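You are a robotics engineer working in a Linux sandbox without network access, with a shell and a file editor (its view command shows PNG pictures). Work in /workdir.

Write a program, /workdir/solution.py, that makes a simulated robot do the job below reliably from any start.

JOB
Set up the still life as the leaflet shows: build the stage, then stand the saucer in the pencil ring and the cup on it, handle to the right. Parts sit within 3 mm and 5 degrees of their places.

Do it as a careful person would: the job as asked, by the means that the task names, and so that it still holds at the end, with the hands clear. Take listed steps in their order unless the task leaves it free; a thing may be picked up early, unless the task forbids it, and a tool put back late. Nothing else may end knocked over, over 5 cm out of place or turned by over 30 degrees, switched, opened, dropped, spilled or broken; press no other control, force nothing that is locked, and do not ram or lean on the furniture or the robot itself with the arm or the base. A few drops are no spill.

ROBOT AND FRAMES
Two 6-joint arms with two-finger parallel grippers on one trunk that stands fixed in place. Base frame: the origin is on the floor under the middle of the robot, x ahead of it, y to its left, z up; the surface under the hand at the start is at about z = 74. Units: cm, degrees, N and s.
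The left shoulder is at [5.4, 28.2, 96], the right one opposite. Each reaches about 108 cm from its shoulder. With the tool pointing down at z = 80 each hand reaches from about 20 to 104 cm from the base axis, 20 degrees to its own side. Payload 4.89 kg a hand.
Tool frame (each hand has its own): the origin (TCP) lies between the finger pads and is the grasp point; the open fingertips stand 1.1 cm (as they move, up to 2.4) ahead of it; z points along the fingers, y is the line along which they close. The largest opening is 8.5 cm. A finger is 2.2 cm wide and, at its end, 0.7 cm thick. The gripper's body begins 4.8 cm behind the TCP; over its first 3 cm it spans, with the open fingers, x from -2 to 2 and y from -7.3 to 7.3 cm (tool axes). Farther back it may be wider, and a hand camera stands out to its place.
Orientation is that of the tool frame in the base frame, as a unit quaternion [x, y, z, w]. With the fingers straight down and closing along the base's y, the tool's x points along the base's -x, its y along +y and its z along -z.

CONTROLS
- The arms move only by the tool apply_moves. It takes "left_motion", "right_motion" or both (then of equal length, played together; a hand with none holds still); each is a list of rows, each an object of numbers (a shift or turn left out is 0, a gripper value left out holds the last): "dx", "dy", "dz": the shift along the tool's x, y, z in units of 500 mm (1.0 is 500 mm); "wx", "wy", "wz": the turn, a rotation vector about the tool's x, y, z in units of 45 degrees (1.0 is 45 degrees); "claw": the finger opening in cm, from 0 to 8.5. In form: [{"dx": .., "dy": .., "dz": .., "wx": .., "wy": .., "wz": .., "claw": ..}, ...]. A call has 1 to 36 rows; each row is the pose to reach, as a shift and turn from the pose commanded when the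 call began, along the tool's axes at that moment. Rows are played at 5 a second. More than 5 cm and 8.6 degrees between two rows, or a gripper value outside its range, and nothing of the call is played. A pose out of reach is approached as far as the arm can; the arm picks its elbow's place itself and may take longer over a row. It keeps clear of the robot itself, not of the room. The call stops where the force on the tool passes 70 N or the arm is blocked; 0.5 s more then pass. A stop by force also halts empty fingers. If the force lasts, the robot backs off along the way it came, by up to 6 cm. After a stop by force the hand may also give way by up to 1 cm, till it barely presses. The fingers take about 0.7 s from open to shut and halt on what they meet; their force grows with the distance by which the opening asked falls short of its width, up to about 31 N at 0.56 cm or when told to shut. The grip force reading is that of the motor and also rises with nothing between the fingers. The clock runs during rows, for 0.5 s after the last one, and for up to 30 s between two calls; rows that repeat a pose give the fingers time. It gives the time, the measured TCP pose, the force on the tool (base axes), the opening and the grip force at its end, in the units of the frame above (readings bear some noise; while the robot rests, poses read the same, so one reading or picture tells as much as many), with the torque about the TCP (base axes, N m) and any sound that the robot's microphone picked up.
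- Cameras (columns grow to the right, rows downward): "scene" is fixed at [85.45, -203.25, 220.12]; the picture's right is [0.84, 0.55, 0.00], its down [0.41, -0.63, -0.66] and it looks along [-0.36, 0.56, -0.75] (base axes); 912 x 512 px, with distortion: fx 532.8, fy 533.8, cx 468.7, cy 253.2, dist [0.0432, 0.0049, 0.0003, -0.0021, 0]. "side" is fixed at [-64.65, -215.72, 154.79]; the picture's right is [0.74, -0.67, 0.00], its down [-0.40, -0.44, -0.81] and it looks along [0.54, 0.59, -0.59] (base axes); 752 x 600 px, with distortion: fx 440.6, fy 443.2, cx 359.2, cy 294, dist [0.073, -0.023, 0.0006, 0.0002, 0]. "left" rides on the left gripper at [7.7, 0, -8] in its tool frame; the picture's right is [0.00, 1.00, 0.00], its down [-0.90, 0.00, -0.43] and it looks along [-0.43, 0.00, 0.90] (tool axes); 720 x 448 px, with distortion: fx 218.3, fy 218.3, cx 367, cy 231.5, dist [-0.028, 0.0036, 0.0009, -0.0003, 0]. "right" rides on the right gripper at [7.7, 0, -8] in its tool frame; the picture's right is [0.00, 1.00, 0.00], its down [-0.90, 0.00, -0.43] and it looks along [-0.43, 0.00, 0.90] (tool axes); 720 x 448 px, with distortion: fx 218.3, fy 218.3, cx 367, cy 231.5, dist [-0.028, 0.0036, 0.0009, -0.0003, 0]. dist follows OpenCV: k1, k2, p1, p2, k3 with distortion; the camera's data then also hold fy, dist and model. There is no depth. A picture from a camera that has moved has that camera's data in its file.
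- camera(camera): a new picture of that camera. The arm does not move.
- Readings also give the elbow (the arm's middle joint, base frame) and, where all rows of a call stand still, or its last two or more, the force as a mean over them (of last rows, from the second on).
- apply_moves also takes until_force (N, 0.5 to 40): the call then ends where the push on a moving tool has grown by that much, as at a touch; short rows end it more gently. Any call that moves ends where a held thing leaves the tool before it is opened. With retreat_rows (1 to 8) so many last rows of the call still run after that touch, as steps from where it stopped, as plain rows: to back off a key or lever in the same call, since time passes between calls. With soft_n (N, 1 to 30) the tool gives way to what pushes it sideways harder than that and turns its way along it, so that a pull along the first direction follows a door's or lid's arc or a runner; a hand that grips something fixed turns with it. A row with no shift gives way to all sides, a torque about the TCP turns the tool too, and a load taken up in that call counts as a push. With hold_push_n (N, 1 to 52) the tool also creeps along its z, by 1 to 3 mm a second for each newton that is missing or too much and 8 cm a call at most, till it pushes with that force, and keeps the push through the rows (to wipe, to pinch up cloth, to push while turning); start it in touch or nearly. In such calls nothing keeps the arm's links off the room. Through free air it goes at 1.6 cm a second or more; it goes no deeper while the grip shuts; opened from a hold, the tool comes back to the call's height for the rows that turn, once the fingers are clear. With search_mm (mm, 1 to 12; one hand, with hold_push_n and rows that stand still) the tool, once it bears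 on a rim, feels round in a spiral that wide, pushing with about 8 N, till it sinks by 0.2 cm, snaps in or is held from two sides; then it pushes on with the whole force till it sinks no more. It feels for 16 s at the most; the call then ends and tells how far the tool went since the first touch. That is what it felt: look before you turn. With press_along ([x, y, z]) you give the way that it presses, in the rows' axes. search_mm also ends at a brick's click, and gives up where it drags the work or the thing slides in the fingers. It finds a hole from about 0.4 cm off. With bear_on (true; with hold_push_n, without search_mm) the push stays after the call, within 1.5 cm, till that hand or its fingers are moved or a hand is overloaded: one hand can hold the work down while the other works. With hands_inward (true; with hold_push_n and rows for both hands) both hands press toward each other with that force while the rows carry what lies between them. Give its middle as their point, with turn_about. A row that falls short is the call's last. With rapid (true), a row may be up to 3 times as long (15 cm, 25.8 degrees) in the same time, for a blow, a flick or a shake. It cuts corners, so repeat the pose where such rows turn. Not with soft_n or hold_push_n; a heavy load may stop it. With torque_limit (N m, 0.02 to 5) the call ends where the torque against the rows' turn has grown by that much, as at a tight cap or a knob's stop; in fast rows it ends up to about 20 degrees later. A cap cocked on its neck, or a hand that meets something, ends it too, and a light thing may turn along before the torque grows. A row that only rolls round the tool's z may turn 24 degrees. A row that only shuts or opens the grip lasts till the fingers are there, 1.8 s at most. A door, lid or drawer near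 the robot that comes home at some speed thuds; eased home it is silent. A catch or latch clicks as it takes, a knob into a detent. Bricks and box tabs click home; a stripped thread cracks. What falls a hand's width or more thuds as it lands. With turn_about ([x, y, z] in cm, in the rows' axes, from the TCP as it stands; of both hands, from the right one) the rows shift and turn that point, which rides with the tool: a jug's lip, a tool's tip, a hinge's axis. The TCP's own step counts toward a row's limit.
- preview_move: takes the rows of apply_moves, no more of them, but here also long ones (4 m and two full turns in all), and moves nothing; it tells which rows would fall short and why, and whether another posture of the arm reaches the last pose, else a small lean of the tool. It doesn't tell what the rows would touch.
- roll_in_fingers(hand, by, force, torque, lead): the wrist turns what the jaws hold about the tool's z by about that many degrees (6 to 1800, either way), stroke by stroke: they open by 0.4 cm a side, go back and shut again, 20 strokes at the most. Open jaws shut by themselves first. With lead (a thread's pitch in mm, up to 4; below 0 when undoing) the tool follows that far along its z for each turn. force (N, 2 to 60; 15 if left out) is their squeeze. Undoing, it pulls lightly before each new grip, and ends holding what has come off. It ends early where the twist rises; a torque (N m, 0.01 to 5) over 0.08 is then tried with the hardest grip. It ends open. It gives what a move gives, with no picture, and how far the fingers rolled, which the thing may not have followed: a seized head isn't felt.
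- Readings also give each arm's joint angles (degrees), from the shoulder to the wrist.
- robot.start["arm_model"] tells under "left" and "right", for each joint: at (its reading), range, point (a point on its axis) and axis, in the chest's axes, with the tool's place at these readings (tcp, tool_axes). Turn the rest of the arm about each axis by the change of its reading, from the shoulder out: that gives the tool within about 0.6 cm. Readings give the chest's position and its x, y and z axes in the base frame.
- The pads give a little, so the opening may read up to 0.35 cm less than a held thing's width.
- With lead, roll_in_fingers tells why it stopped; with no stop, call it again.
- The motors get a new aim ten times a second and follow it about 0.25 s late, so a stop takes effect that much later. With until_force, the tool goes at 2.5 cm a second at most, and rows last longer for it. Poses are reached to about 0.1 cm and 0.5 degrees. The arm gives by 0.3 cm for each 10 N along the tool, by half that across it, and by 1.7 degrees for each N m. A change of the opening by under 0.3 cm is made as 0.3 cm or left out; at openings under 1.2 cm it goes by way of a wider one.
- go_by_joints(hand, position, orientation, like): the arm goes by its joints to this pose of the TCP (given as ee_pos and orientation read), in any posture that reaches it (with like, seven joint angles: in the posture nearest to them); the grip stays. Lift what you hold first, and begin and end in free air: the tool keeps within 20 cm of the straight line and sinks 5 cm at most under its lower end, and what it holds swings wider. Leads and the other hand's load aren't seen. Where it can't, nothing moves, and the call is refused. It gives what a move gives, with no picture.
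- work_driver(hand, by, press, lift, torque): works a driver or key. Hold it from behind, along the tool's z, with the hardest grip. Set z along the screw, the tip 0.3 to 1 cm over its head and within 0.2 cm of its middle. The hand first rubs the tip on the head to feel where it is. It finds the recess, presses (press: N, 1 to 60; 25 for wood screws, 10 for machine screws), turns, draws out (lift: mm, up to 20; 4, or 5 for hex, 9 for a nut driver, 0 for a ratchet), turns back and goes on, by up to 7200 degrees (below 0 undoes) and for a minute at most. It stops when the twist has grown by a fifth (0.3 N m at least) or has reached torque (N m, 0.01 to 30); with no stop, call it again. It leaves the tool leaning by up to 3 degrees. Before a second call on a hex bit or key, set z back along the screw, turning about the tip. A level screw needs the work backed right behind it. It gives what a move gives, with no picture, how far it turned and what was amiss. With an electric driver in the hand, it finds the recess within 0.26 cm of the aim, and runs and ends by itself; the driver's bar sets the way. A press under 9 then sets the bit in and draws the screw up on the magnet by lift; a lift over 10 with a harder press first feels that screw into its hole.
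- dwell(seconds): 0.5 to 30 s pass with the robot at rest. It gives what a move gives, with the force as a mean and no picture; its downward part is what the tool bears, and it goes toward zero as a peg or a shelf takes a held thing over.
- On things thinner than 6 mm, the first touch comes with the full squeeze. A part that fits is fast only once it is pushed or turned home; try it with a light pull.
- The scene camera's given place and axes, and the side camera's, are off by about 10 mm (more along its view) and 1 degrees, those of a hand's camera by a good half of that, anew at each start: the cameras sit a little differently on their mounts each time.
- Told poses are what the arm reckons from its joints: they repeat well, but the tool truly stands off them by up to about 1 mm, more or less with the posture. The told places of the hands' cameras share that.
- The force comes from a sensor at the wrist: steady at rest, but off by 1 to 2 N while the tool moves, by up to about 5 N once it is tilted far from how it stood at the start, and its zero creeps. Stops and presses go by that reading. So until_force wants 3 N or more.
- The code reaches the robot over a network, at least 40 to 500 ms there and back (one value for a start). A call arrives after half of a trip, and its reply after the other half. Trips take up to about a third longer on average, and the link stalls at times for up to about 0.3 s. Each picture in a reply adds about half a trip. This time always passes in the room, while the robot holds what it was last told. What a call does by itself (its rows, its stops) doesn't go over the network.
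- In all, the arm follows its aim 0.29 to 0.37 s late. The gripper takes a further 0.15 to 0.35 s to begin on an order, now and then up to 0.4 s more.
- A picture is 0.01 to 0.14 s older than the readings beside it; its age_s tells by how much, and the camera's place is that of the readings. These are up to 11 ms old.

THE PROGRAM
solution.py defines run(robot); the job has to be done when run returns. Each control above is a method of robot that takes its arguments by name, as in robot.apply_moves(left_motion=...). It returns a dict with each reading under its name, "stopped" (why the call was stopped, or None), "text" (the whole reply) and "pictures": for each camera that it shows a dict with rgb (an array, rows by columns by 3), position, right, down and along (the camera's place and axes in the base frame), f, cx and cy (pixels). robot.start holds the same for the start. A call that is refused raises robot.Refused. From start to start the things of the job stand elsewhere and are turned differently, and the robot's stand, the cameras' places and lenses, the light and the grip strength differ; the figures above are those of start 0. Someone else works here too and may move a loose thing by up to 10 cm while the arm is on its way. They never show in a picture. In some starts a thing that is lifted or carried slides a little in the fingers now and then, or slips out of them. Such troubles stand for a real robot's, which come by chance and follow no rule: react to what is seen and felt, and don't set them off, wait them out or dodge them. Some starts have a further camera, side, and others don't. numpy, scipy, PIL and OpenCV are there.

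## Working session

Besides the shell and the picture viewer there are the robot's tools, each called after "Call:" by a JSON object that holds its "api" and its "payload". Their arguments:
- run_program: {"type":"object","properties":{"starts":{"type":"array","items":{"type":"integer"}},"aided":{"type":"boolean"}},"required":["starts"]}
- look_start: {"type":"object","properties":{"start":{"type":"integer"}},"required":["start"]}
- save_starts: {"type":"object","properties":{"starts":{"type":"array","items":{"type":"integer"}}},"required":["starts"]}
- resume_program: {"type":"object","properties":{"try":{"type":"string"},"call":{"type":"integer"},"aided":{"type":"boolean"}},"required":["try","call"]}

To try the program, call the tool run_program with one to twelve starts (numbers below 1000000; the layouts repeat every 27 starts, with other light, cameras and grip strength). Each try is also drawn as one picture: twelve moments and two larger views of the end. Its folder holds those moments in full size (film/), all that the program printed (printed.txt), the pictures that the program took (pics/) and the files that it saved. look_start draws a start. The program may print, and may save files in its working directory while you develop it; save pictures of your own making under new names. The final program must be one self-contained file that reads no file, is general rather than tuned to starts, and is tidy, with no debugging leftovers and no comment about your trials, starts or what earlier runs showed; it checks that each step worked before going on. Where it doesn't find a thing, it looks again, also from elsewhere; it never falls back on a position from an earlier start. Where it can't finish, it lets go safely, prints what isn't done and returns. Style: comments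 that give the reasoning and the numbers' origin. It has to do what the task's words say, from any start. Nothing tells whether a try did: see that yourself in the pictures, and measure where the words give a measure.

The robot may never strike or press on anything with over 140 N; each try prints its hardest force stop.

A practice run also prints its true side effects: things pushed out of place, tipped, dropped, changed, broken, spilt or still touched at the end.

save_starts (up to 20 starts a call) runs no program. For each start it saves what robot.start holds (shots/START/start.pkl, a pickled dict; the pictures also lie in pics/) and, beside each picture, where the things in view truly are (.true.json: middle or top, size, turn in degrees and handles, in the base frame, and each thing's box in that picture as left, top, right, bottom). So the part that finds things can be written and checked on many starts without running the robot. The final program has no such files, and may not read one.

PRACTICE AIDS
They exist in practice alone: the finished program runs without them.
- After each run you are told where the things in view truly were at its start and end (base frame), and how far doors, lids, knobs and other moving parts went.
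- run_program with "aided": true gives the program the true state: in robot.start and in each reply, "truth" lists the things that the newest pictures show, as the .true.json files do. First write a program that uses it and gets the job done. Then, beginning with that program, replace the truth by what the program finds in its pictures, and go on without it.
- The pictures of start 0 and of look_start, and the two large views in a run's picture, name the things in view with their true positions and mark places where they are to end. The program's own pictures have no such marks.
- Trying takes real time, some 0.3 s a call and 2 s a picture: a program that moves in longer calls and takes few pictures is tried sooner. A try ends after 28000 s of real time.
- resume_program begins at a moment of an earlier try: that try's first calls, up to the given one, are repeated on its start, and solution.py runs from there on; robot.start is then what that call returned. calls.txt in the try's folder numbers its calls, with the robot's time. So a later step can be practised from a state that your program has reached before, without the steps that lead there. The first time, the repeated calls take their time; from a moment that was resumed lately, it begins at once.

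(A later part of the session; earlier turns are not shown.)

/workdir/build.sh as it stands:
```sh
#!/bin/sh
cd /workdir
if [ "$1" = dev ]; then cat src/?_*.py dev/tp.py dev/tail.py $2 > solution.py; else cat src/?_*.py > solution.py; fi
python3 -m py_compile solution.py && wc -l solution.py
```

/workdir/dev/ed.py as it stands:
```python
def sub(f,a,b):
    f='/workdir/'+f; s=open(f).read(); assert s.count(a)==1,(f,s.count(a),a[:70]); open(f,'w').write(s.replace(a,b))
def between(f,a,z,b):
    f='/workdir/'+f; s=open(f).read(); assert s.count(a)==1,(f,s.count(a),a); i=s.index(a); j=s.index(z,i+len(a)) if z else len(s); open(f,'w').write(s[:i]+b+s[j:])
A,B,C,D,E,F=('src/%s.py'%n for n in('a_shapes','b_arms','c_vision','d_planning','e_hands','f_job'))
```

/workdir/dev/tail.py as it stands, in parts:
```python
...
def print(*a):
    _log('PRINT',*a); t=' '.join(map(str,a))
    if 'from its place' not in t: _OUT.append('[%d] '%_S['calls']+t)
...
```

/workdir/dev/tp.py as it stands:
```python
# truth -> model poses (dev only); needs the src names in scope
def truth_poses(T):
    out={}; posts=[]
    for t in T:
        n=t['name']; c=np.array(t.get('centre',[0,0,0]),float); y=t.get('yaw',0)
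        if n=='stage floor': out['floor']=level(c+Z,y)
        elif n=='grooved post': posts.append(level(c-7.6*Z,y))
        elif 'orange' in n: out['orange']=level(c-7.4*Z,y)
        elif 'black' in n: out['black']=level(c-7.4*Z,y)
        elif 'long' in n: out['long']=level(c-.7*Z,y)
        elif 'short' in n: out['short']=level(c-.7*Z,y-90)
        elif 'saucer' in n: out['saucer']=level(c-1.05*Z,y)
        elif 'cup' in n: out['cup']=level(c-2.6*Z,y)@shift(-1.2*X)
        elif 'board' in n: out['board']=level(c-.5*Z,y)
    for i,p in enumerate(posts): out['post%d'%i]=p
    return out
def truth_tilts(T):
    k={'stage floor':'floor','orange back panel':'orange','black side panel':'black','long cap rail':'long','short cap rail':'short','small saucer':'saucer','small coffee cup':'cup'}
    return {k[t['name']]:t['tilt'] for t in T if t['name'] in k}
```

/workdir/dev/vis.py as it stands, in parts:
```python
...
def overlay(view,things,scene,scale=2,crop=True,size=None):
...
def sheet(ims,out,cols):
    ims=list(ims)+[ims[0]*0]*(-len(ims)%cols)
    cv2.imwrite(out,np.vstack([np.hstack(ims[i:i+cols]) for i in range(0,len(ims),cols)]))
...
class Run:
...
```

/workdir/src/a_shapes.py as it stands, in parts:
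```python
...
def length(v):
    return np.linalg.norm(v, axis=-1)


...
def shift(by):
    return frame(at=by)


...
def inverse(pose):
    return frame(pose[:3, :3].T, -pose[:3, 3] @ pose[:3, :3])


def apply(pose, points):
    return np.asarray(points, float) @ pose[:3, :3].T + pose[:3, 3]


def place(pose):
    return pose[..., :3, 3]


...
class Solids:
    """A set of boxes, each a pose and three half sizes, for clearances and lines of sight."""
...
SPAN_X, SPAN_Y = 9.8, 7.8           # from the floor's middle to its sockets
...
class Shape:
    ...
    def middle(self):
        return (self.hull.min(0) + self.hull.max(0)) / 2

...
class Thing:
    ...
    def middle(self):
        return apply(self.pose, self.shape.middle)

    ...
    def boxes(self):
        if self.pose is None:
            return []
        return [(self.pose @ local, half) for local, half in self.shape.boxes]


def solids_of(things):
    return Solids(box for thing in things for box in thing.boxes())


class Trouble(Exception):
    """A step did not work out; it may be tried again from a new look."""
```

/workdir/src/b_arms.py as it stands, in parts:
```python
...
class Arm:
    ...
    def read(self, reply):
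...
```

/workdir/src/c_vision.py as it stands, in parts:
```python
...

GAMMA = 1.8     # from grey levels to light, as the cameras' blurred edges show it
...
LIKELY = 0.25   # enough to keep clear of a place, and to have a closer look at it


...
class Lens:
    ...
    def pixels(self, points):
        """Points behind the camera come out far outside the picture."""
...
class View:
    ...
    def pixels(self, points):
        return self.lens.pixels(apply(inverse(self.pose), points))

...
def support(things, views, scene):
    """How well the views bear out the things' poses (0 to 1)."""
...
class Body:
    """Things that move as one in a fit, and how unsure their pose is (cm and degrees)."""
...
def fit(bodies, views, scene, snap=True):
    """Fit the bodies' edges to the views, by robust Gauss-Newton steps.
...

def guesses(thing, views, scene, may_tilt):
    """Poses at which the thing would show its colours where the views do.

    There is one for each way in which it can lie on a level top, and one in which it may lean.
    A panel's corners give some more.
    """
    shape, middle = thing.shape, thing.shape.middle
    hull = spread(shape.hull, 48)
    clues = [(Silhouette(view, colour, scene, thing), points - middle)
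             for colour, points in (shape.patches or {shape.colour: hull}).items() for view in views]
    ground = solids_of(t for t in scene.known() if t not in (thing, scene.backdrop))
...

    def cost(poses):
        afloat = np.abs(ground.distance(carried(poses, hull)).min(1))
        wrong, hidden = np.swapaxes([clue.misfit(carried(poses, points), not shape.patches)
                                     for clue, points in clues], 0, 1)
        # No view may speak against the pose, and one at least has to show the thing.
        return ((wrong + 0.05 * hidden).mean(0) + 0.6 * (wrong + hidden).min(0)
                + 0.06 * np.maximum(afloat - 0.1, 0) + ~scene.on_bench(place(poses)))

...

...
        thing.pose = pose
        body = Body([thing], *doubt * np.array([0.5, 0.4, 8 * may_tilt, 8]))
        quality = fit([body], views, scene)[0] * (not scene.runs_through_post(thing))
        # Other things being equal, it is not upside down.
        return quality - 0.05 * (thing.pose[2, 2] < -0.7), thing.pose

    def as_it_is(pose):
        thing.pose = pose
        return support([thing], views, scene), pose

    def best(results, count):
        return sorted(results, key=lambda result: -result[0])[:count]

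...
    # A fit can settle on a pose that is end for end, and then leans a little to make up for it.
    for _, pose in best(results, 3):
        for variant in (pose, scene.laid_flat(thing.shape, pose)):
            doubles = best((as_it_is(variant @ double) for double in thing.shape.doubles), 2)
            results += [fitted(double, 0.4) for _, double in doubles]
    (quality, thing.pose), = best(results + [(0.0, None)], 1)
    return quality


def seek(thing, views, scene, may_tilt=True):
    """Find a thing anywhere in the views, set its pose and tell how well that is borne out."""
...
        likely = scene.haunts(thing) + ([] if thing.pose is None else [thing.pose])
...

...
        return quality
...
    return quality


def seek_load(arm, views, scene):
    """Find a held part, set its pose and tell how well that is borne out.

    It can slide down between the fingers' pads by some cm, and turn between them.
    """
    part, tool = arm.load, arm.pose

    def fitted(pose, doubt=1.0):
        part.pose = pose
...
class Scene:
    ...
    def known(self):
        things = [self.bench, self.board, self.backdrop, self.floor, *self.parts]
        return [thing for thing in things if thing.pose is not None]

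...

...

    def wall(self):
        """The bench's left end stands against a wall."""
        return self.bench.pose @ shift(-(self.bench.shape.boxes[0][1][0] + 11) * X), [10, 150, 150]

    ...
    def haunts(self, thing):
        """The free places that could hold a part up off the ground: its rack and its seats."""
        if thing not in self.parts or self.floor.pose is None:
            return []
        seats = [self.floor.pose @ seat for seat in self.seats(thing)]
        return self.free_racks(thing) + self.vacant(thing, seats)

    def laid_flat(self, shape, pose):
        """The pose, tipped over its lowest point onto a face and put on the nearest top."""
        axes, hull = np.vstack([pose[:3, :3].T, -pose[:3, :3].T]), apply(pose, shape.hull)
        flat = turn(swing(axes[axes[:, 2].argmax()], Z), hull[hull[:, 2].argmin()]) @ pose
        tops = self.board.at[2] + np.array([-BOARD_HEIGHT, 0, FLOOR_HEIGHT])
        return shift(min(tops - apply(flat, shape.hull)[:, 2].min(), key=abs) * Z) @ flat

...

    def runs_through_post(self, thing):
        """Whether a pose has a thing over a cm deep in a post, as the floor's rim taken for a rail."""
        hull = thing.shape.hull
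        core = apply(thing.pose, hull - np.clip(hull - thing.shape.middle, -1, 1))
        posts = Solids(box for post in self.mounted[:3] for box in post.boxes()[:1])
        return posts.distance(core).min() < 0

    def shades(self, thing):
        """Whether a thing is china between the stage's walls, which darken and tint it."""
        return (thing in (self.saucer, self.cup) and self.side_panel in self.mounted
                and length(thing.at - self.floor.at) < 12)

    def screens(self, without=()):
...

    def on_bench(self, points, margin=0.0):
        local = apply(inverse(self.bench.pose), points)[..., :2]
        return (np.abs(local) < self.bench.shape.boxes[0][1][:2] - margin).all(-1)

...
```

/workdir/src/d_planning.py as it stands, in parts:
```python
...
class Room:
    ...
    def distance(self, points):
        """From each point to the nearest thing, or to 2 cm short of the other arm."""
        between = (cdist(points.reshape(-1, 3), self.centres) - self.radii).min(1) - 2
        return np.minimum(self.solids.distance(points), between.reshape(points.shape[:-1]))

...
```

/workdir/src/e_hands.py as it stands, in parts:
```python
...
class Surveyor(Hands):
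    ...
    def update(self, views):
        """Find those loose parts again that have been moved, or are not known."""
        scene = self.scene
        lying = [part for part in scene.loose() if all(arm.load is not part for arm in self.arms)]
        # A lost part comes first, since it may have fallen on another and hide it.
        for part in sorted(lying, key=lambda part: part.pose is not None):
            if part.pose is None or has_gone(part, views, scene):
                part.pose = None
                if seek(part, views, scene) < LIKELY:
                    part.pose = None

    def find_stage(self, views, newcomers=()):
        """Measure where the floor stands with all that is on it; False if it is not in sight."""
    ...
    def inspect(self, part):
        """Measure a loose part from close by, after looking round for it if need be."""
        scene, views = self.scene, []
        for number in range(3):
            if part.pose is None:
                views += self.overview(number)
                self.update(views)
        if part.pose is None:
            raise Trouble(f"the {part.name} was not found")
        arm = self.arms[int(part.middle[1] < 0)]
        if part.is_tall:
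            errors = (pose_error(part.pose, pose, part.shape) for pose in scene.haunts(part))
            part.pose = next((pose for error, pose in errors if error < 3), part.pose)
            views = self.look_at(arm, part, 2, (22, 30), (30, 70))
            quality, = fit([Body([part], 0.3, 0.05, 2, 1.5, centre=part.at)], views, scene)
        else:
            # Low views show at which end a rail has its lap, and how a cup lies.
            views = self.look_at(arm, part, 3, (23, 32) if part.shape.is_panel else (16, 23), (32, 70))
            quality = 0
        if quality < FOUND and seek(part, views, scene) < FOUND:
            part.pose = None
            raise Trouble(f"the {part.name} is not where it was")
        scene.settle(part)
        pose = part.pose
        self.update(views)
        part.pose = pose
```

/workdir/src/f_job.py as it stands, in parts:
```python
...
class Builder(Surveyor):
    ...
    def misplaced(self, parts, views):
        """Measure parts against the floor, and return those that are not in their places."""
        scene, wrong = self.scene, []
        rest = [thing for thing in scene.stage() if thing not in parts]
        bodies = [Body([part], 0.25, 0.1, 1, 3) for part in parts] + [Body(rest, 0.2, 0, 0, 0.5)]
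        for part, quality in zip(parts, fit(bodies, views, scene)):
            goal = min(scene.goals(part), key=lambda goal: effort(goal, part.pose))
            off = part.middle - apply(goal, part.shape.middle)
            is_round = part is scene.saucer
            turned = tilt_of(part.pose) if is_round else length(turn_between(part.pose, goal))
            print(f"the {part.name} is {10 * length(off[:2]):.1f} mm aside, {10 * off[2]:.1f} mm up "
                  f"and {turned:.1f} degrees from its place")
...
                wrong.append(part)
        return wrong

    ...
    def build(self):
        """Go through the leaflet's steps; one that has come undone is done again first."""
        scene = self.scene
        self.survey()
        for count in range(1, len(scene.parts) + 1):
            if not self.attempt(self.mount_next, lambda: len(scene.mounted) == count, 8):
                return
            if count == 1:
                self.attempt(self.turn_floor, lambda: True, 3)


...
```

View /tmp/v/b.png

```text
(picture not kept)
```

View /tmp/v/a.png

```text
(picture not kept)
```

```bash
cd /workdir; grep -n "look_alike\|def best_fit" src/*.py; cat > /tmp/e3.py <<'EOF'
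exec(open('/workdir/dev/ed.py').read())
between(C,'def seek(thing, views, scene, may_tilt=True):','def seek_load(arm, views, scene):','''def best_fit(thing, starts, views, scene, may_tilt=True):
    """Fit a thing from several poses, each with its doubt; keep the best and tell its support."""
    def fitted(pose, doubt):
        thing.pose = pose
        body = Body([thing], *doubt * np.array([0.5, 0.4, 8 * may_tilt, 8]))
        quality = fit([body], views, scene)[0] * (not scene.runs_through_post(thing))
        # Other things being equal, it is not upside down.
        return quality - 0.05 * (thing.pose[2, 2] < -0.7), thing.pose

    def as_it_is(pose):
        thing.pose = pose
        return support([thing], views, scene), pose

    def best(results, count):
        return sorted(results, key=lambda result: -result[0])[:count]

    results = [fitted(*start) for start in starts]
    # A fit can settle on a pose that is end for end, and then leans a little to make up for it.
    for _, pose in best(results, 3):
        for variant in (pose, scene.laid_flat(thing.shape, pose)):
            doubles = best((as_it_is(variant @ double) for double in thing.shape.doubles), 2)
            results += [fitted(double, 0.4) for _, double in doubles]
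    (quality, thing.pose), = best(results + [(0.0, None)], 1)
    return quality


def seek(thing, views, scene, may_tilt=True):
    """Find a thing anywhere in the views, set its pose and tell how well that is borne out."""
    def search():
        likely = scene.haunts(thing) + ([] if thing.pose is None else [thing.pose])
        starts = [(pose, 1.0) for pose in guesses(thing, views, scene, may_tilt)]
        return best_fit(thing, starts + [(pose, 0.5) for pose in likely], views, scene, may_tilt)

    quality, rival = search(), scene.look_alike(thing)
    if rival is None or thing.pose is None:
        return quality
    # Either rail's model fits most of the other rail, so the better of the two gets the place.
    found, former, thing.pose = thing.pose, rival.pose, None
    flush = [(found @ shift(end * (SPAN_X - SPAN_Y)), 0.5) for end in (X, -X)]
    if best_fit(rival, flush, views, scene) > max(quality + 0.03, FOUND):
        return search()
    thing.pose, rival.pose = found, former
    return quality


''')
sub(E,'''FOUND = 0.35    # a right pose has 0.4 to 0.9 of its edges borne out, a wrong one 0.3 at most
LIKELY = 0.25   # enough to keep clear of a place, and to have a closer look at it

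''','')
sub(C,'''GAMMA = 1.8     # from grey levels to light, as the cameras' blurred edges show it
''','''GAMMA = 1.8     # from grey levels to light, as the cameras' blurred edges show it
FOUND = 0.35    # a right pose has 0.4 to 0.9 of its edges borne out, a chance one 0.3 at most
LIKELY = 0.25   # enough to keep clear of a place, and to have a closer look at it
''')
sub(C,'''    def wall(self):
''','''    def look_alike(self, thing):
        """The other rail, for as long as it lies about too."""
        other = {self.long_rail: self.short_rail, self.short_rail: self.long_rail}.get(thing)
        return None if other in self.mounted else other

    def wall(self):
''')
between(C,'    def screens(self, without=()):','    def on_bench(','''    def screens(self, without=()):
        """What can hide an edge: all but the slabs of bench and board, and the shirt's hem."""
        return Solids(box for thing in self.known() if thing not in without
                      for box in thing.boxes()[thing in (self.bench, self.board, self.backdrop):])

''')
sub(F,'''            # The job allows 3 mm and 5 degrees. Heights are measured less well than the rest.
            if quality < LIKELY or length(off * [1, 1, 0.7]) > 0.25 or turned > 4:
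''','''            # The job allows 3 mm and 5 degrees. Heights are measured less well than the rest, and
            # nothing can sit much too low.
            off[2] *= 0.7 if off[2] > 0 else 0.3
            if quality < LIKELY or length(off) > 0.25 or turned > 4:
''')
EOF
python3 /tmp/e3.py && ./build.sh dev; nproc; sed -n 343,353p src/a_shapes.py; time J=6 python3 dev/pseek.py 030 long short
```

```text
2657 solution.py
2
    shape.edges = shape.edges[shape.edges[:, 0, 2] == 0]
    shape.block([-41.5, 7.9, 0], [-22.5, 12.1, 2.1], edges=False)
    shape.block([27.5, 11.3, 0], [34.5, 14.7, 2.2], edges=False)
    shape.block([-21.7, -8.5, 0], [-18.3, -1.5, 2.2], edges=False)
    return shape


def backdrop_shape():
    """The room behind the board that is left to the shirt and the leaning leaflet."""
    shape = Shape("white")
    shape.block([-52, 22, -BOARD_HEIGHT], [17, 30, 8.5], edges=False)
030_start101 62 short [255, 257, 259] [78.9, 34.3, 75.9] [(0.53, 0.8), (0.72, 0.1), (0.72, 0.2)]
030_start102 57 long [228] [100.1, -31.7, 74.7] [(0.21, 3.5), (0.19, 4.9), (0.18, 4.8)]
030_start103 60 long [224] [87.7, -34.9, 75.9] [(0.28, 28.4), (0.16, 25.8), (0.16, 26.5)]
030_start103 67 long [249] [87.7, -35.0, 75.9] [(0.18, 27.4), (0.22, 27.5), (0.17, 26.3)]
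030_start103 74 short [282] [75.9, 34.5, 75.9] [(0.57, 0.9), (0.52, 0.2), (0.53, 0.2)]
030_start104 59 long [233] [85.4, -29.3, 75.9] [(0.57, 0.1), (0.08, 41.1), (0.0, 68.9)]
030_start105 57 long [223] [86.1, -30.5, 75.9] [(0.67, 0.2), (0.48, 2.7), (0.67, 0.2)]
030_start109 63 long [250, 253, 255] [88.2, -28.5, 75.9] [(0.4, 0.7), (0.37, 1.3), (0.04, 38.9)]
030_start109 65 long [258] [88.2, -28.5, 75.9] [(0.0, 83.3), (0.0, 82.4), (0.0, 82.6)]
030_start110 59 long [234, 237, 239] [86.8, -23.2, 75.9] [(0.11, 42.7), (0.06, 65.4), (0.32, 58.9)]
030_start110 61 long [242] [86.8, -23.2, 75.9] [(0.26, 55.6), (0.17, 47.0), (0.25, 53.5)]
030_start111 55 long [213, 215, 217] [69.9, -33.4, 75.9] [(0.31, 88.4), (0.28, 89.6), (0.29, 88.8)]
030_start111 60 long [229, 231, 233] [69.9, -33.4, 75.9] [(0.36, 66.3), (0.36, 66.3), (0.36, 66.2)]
030_start111 62 long [236] [69.9, -33.4, 75.9] [(0.48, 66.8), (0.3, 92.8), (0.32, 92.0)]
030_start111 68 short [276, 278, 280] [82.4, 5.3, 92.8] [(0.01, 50.5), (0.02, 50.6), (0.02, 49.6)]
030_start111 70 short [283] [82.4, 5.3, 92.8] [(0.52, 69.3), (0.52, 69.4), (0.52, 69.2)]
030_start111 94 short [362, 364, 366] [82.3, 5.4, 92.8] [(0.23, 10.3), (0.23, 10.3), (0.24, 10.3)]
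030_start111 97 short [370, 371, 374, 375] [82.3, 5.4, 92.8] [(0.26, 10.8), (0.27, 10.8), (0.27, 10.8)]
030_start111 99 short [378, 380, 383] [82.3, 5.4, 92.8] [(0.25, 10.6), (0.22, 10.6), (0.25, 10.6)]
211 261
real	8m44.616s
user	17m7.267s
sys	0m2.752s
```

```bash
cd /workdir; grep -E "seek#(63|65) " runs/030_start109/dev.txt; grep -E "seek#(59|61) " runs/030_start110/dev.txt; cat > /tmp/t.py <<'EOF'
exec(open('/workdir/dev/vis.py').read())
_bf=best_fit
def best_fit(t,s,*a):
    q=_bf(t,s,*a); print('  ',t.name,[place(p).round(0) for p,_ in s],round(q,2),t.pose is not None and t.middle); return q
ims=[]
for r,i in (('030_start111',60),('030_start109',63),('030_start110',59)):
    R=Run(r); V,(t,),F=R.fit(i,'before'); mid=t.middle; print(r)
    seek(t,V,R.sc)
    for v in V:
        px=v.pixels(mid)
        for im in (v.rgb[:,:,::-1].astype(np.uint8), np.dstack([v.masks['brown']*255,v.masks['brown']*255,(v.masks['brown']|v.masks['orange'])*255]).astype(np.uint8)):
            ims.append(cv2.resize(cv2.getRectSubPix(im,(320,320),tuple(map(float,px))),(200,200)))
sheet(ims,'/tmp/v/a.png',6)
EOF
python3 /tmp/t.py
```

```text
[255 596] seek#63 long cap rail [250, 253, 255] 0.71 long err [ 0.06 -0.1   0.07] [-0.  -0.1  0.4]
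[258 604] seek#65 long cap rail [258] 0.65 long err [ 0.07 -0.09  0.12] [-0.3 -0.2  0.3]
[239 612] seek#59 long cap rail [234, 237, 239] 0.73 long err [-0.04  0.01  0.05] [-0.  -0.1 -0.2]
[242 620] seek#61 long cap rail [242] 0.59 long err [-0.08  0.01  0.07] [-0.3 -0.4 -0.1]
030_start111
   long cap rail [array([76., 33., 75.]), array([59., 52., 75.]), array([77., 33., 75.]), array([59., 52., 75.]), array([82.,  3., 92.]), array([75., 32., 75.])] 0.44 [75.15 31.26 75.85]
   short cap rail [array([74., 29., 77.]), array([76., 33., 77.])] 0.7 [76.05 33.03 75.9 ]
   long cap rail [array([58., 50., 75.]), array([59., 52., 75.]), array([ 64., -25.,  76.]), array([59., 52., 75.]), array([82.,  3., 92.])] 0.24 [58.42 52.37 75.26]
030_start109
   long cap rail [array([ 88., -29.,  75.]), array([86., 31., 74.]), array([ 89., -29.,  76.]), array([86., 33., 74.]), array([81.,  6., 92.]), array([ 88., -29.,  75.])] 0.71 [ 88.26 -28.6   75.97]
   short cap rail [array([ 88., -31.,  75.]), array([ 89., -27.,  75.])] 0.61 [ 87.78 -30.54  75.99]
030_start110
   long cap rail [array([86., 22., 75.]), array([86., 20., 76.]), array([85., 20., 76.]), array([86., 22., 75.]), array([80., 11., 92.]), array([ 87., -23.,  75.])] 0.73 [ 86.76 -23.2   75.94]
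   short cap rail [array([ 86., -25.,  75.]), array([ 87., -21.,  75.])] 0.58 [ 86.21 -25.12  75.93]
```

View /tmp/v/a.png

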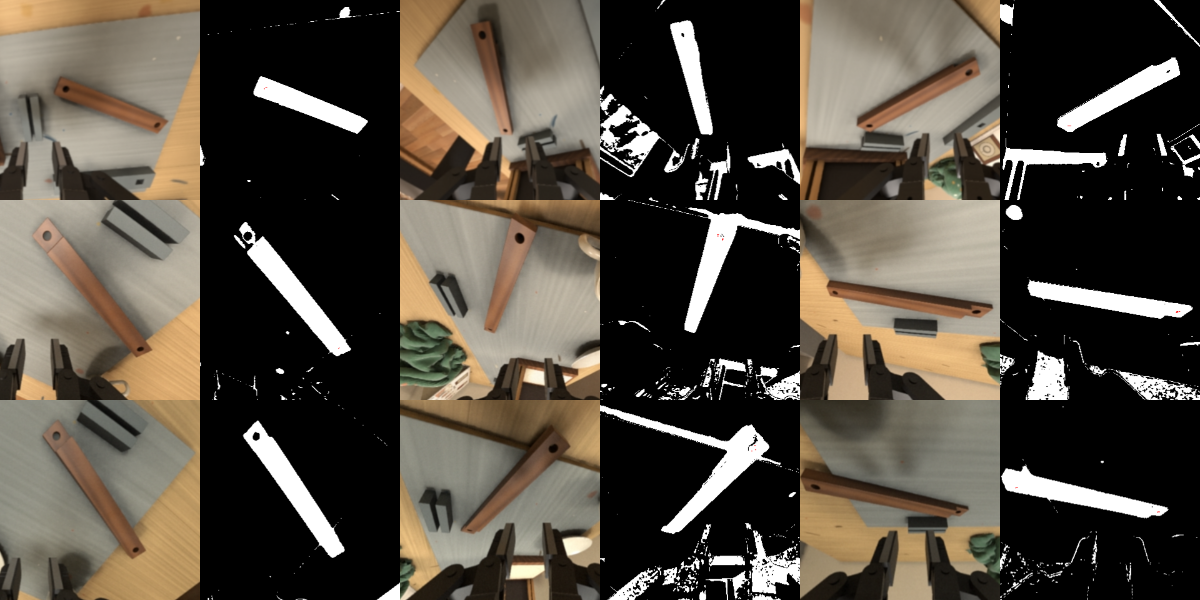

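```bash
cd /workdir; cat > /tmp/e4.py <<'EOF'
exec(open('/workdir/dev/ed.py').read())
between(C,'''    def search():
''','''    quality, rival = search()''','''    def search():
        likely, tried = scene.haunts(thing), []
        # Shadows and clutter can outdo the thing in colour, so a poor fit leads to other places.
        for _ in range(3):
            new = guesses(thing, views, scene, may_tilt, tried)
            starts = [(pose, 0.5) for pose in (*likely, thing.pose) if pose is not None]
            quality = best_fit(thing, starts + [(pose, 1) for pose in new], views, scene, may_tilt)
            if quality > 0.45 or not new:
                break
            likely, tried = [], tried + new
        return quality

''')
sub(C,'''def guesses(thing, views, scene, may_tilt):
    """Poses at which the thing would show its colours where the views do.
''','''def guesses(thing, views, scene, may_tilt, tried):
    """Poses, away from those tried, at which the thing would show its colours where the views do.
''')
sub(C,'''    def cost(poses):
        afloat =''','''    shunned = [-500 * Z] + [apply(pose, middle) for pose in tried]

    def cost(poses):
        barred = ~scene.on_bench(place(poses)) | (cdist(place(poses), shunned).min(1) < 8)
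        afloat =''')
sub(C,"+ 0.06 * np.maximum(afloat - 0.1, 0) + ~scene.on_bench(place(poses)))","+ 0.06 * np.maximum(afloat - 0.1, 0) + barred)")
sub(C,'''2)

    shunned''','''2)
    shunned''')
EOF
python3 /tmp/e4.py && ./build.sh dev; cat > dev/pseek2.py <<'EOF'
# pseek2.py RUN:fit ... : repeat seeks without a prior
exec(open('/workdir/dev/vis.py').read())
for a in sys.argv[1:]:
    r,i=a.split(':'); R=Run(r); out=[]
    for rep in range(3):
        V,(t,),F=R.fit(int(i),'before'); n=F['bodies'][0][0][0]
        c=[t_['centre'] for k in F['views'] for t_ in R.V[k]['truth'] if n[:4] in t_['name']]
        RANDOM=np.random.default_rng(rep); t.pose=None; t0=time.time(); q=seek(t,V,R.sc)
        out.append('%.2f %.1fcm %.0fs'%(q,length(t.middle-c).min() if t.pose is not None and c else 99,time.time()-t0))
    print(a,n,out)
EOF
python3 dev/pseek2.py 030_start111:25 030_start109:63 030_start110:59 030_start104:59 030_start111:55
```

```text
2666 solution.py
030_start111:25 long ['0.69 0.2cm 2s', '0.69 0.2cm 4s', '0.69 0.2cm 4s']
030_start109:63 long ['0.46 33.3cm 3s', '0.46 32.8cm 3s', '0.71 0.1cm 3s']
030_start110:59 long ['0.73 0.1cm 5s', '0.73 0.1cm 3s', '0.73 0.1cm 5s']
030_start104:59 long ['0.57 0.1cm 1s', '0.50 2.5cm 1s', '0.63 0.1cm 1s']
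030_start111:55 long ['0.47 39.9cm 5s', '0.38 37.9cm 6s', '0.51 39.3cm 3s']
```

```bash
cd /workdir; grep -n "shunned" src/c_vision.py; cat > /tmp/t.py <<'EOF'
exec(open('/workdir/dev/vis.py').read())
ims=[]
for r,i,rep in (('030_start109',63,0),('030_start111',55,0),('030_start111',55,2)):
    R=Run(r); V,(t,),F=R.fit(i,'before'); RANDOM=np.random.default_rng(rep); t.pose=None
    q=seek(t,V,R.sc); print(r,round(q,2),'in floor frame',apply(inverse(R.sc.floor.pose),t.middle),(inverse(R.sc.floor.pose)@t.pose)[:3,0], 'depth',solids_of([R.sc.floor]).distance(t.hull).min())
    ims+=[overlay(v,[t],R.sc,3,True,160) for v in V]
sheet(ims,'/tmp/v/a.png',9)
EOF
python3 /tmp/t.py
```

```text
390:    shunned = [-500 * Z] + [apply(pose, middle) for pose in tried]
393:        barred = ~scene.on_bench(place(poses)) | (cdist(place(poses), shunned).min(1) < 8)
030_start109 0.46 in floor frame [66.57  2.72 -2.44] [-0.07 -1.   -0.  ] depth 52.89255905151367
030_start111 0.47 in floor frame [-21.01  39.21  -1.3 ] [-0.37 -0.93  0.03] depth 23.000707626342773
030_start111 0.51 in floor frame [-21.24  38.39  -0.9 ] [-0.37 -0.93  0.02] depth 22.42503547668457
```

View /tmp/v/a.png

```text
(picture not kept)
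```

```bash
cd /workdir; grep -c "rules_out" src/c_vision.py; cat > /tmp/e5.py <<'EOF'
exec(open('/workdir/dev/ed.py').read())
between(C,'    def runs_through_post(self, thing):','    def shades(self, thing):','''    def rules_out(self, thing):
        """Whether a pose has a thing a cm deep in a post, behind the leaflet or off the bench.

        The floor's rim, the leaflet's drawings and the bench's edge can all look like a rail.
        """
        hull = thing.shape.hull
        core = apply(thing.pose, hull - np.clip(hull - thing.shape.middle, -1, 1))
        posts = Solids(box for post in self.mounted[:3] for box in post.boxes()[:1])
        x, y, _ = apply(inverse(self.backdrop.pose), thing.middle)
        return (posts.distance(core).min() < 0 or (x < -4 and y > 25)
                or not self.on_bench(thing.middle, margin=2))

''')
sub(C,"scene.runs_through_post(thing)","scene.rules_out(thing)")
EOF
python3 /tmp/e5.py && ./build.sh dev; python3 dev/pseek2.py 030_start109:63 030_start111:55 030_start111:60
```

```text
0
2671 solution.py
030_start109:63 long ['0.40 0.8cm 4s', '0.05 32.7cm 7s', '0.71 0.1cm 3s']
030_start111:55 long ['0.18 1.9cm 5s', '0.00 29.1cm 5s', '0.38 21.9cm 4s']
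030_start111:60 long ['0.36 23.1cm 4s', '0.36 23.1cm 4s', '0.36 23.1cm 4s']
```

```bash
cd /workdir; cat > /tmp/e6.py <<'EOF'
exec(open('/workdir/dev/ed.py').read())
sub(E,'''        arm = self.arms[int(part.middle[1] < 0)]
''','''        arm, middle = self.arms[int(part.middle[1] < 0)], part.middle
''')
sub(E,'''            part.pose = None
            raise Trouble(f"the {part.name} is not where it was")
''','''            part.pose = None
        # What turns up far from where the cameras were aimed has to be looked at anew.
        if part.pose is None or length(part.middle - middle) > 12:
            raise Trouble(f"the {part.name} is not where it was")
''')
sub(F,"lambda: len(scene.mounted) == count, 8)","lambda: len(scene.mounted) == count, 10)")
EOF
python3 /tmp/e6.py && ./build.sh dev
```

```text
2673 solution.py
```

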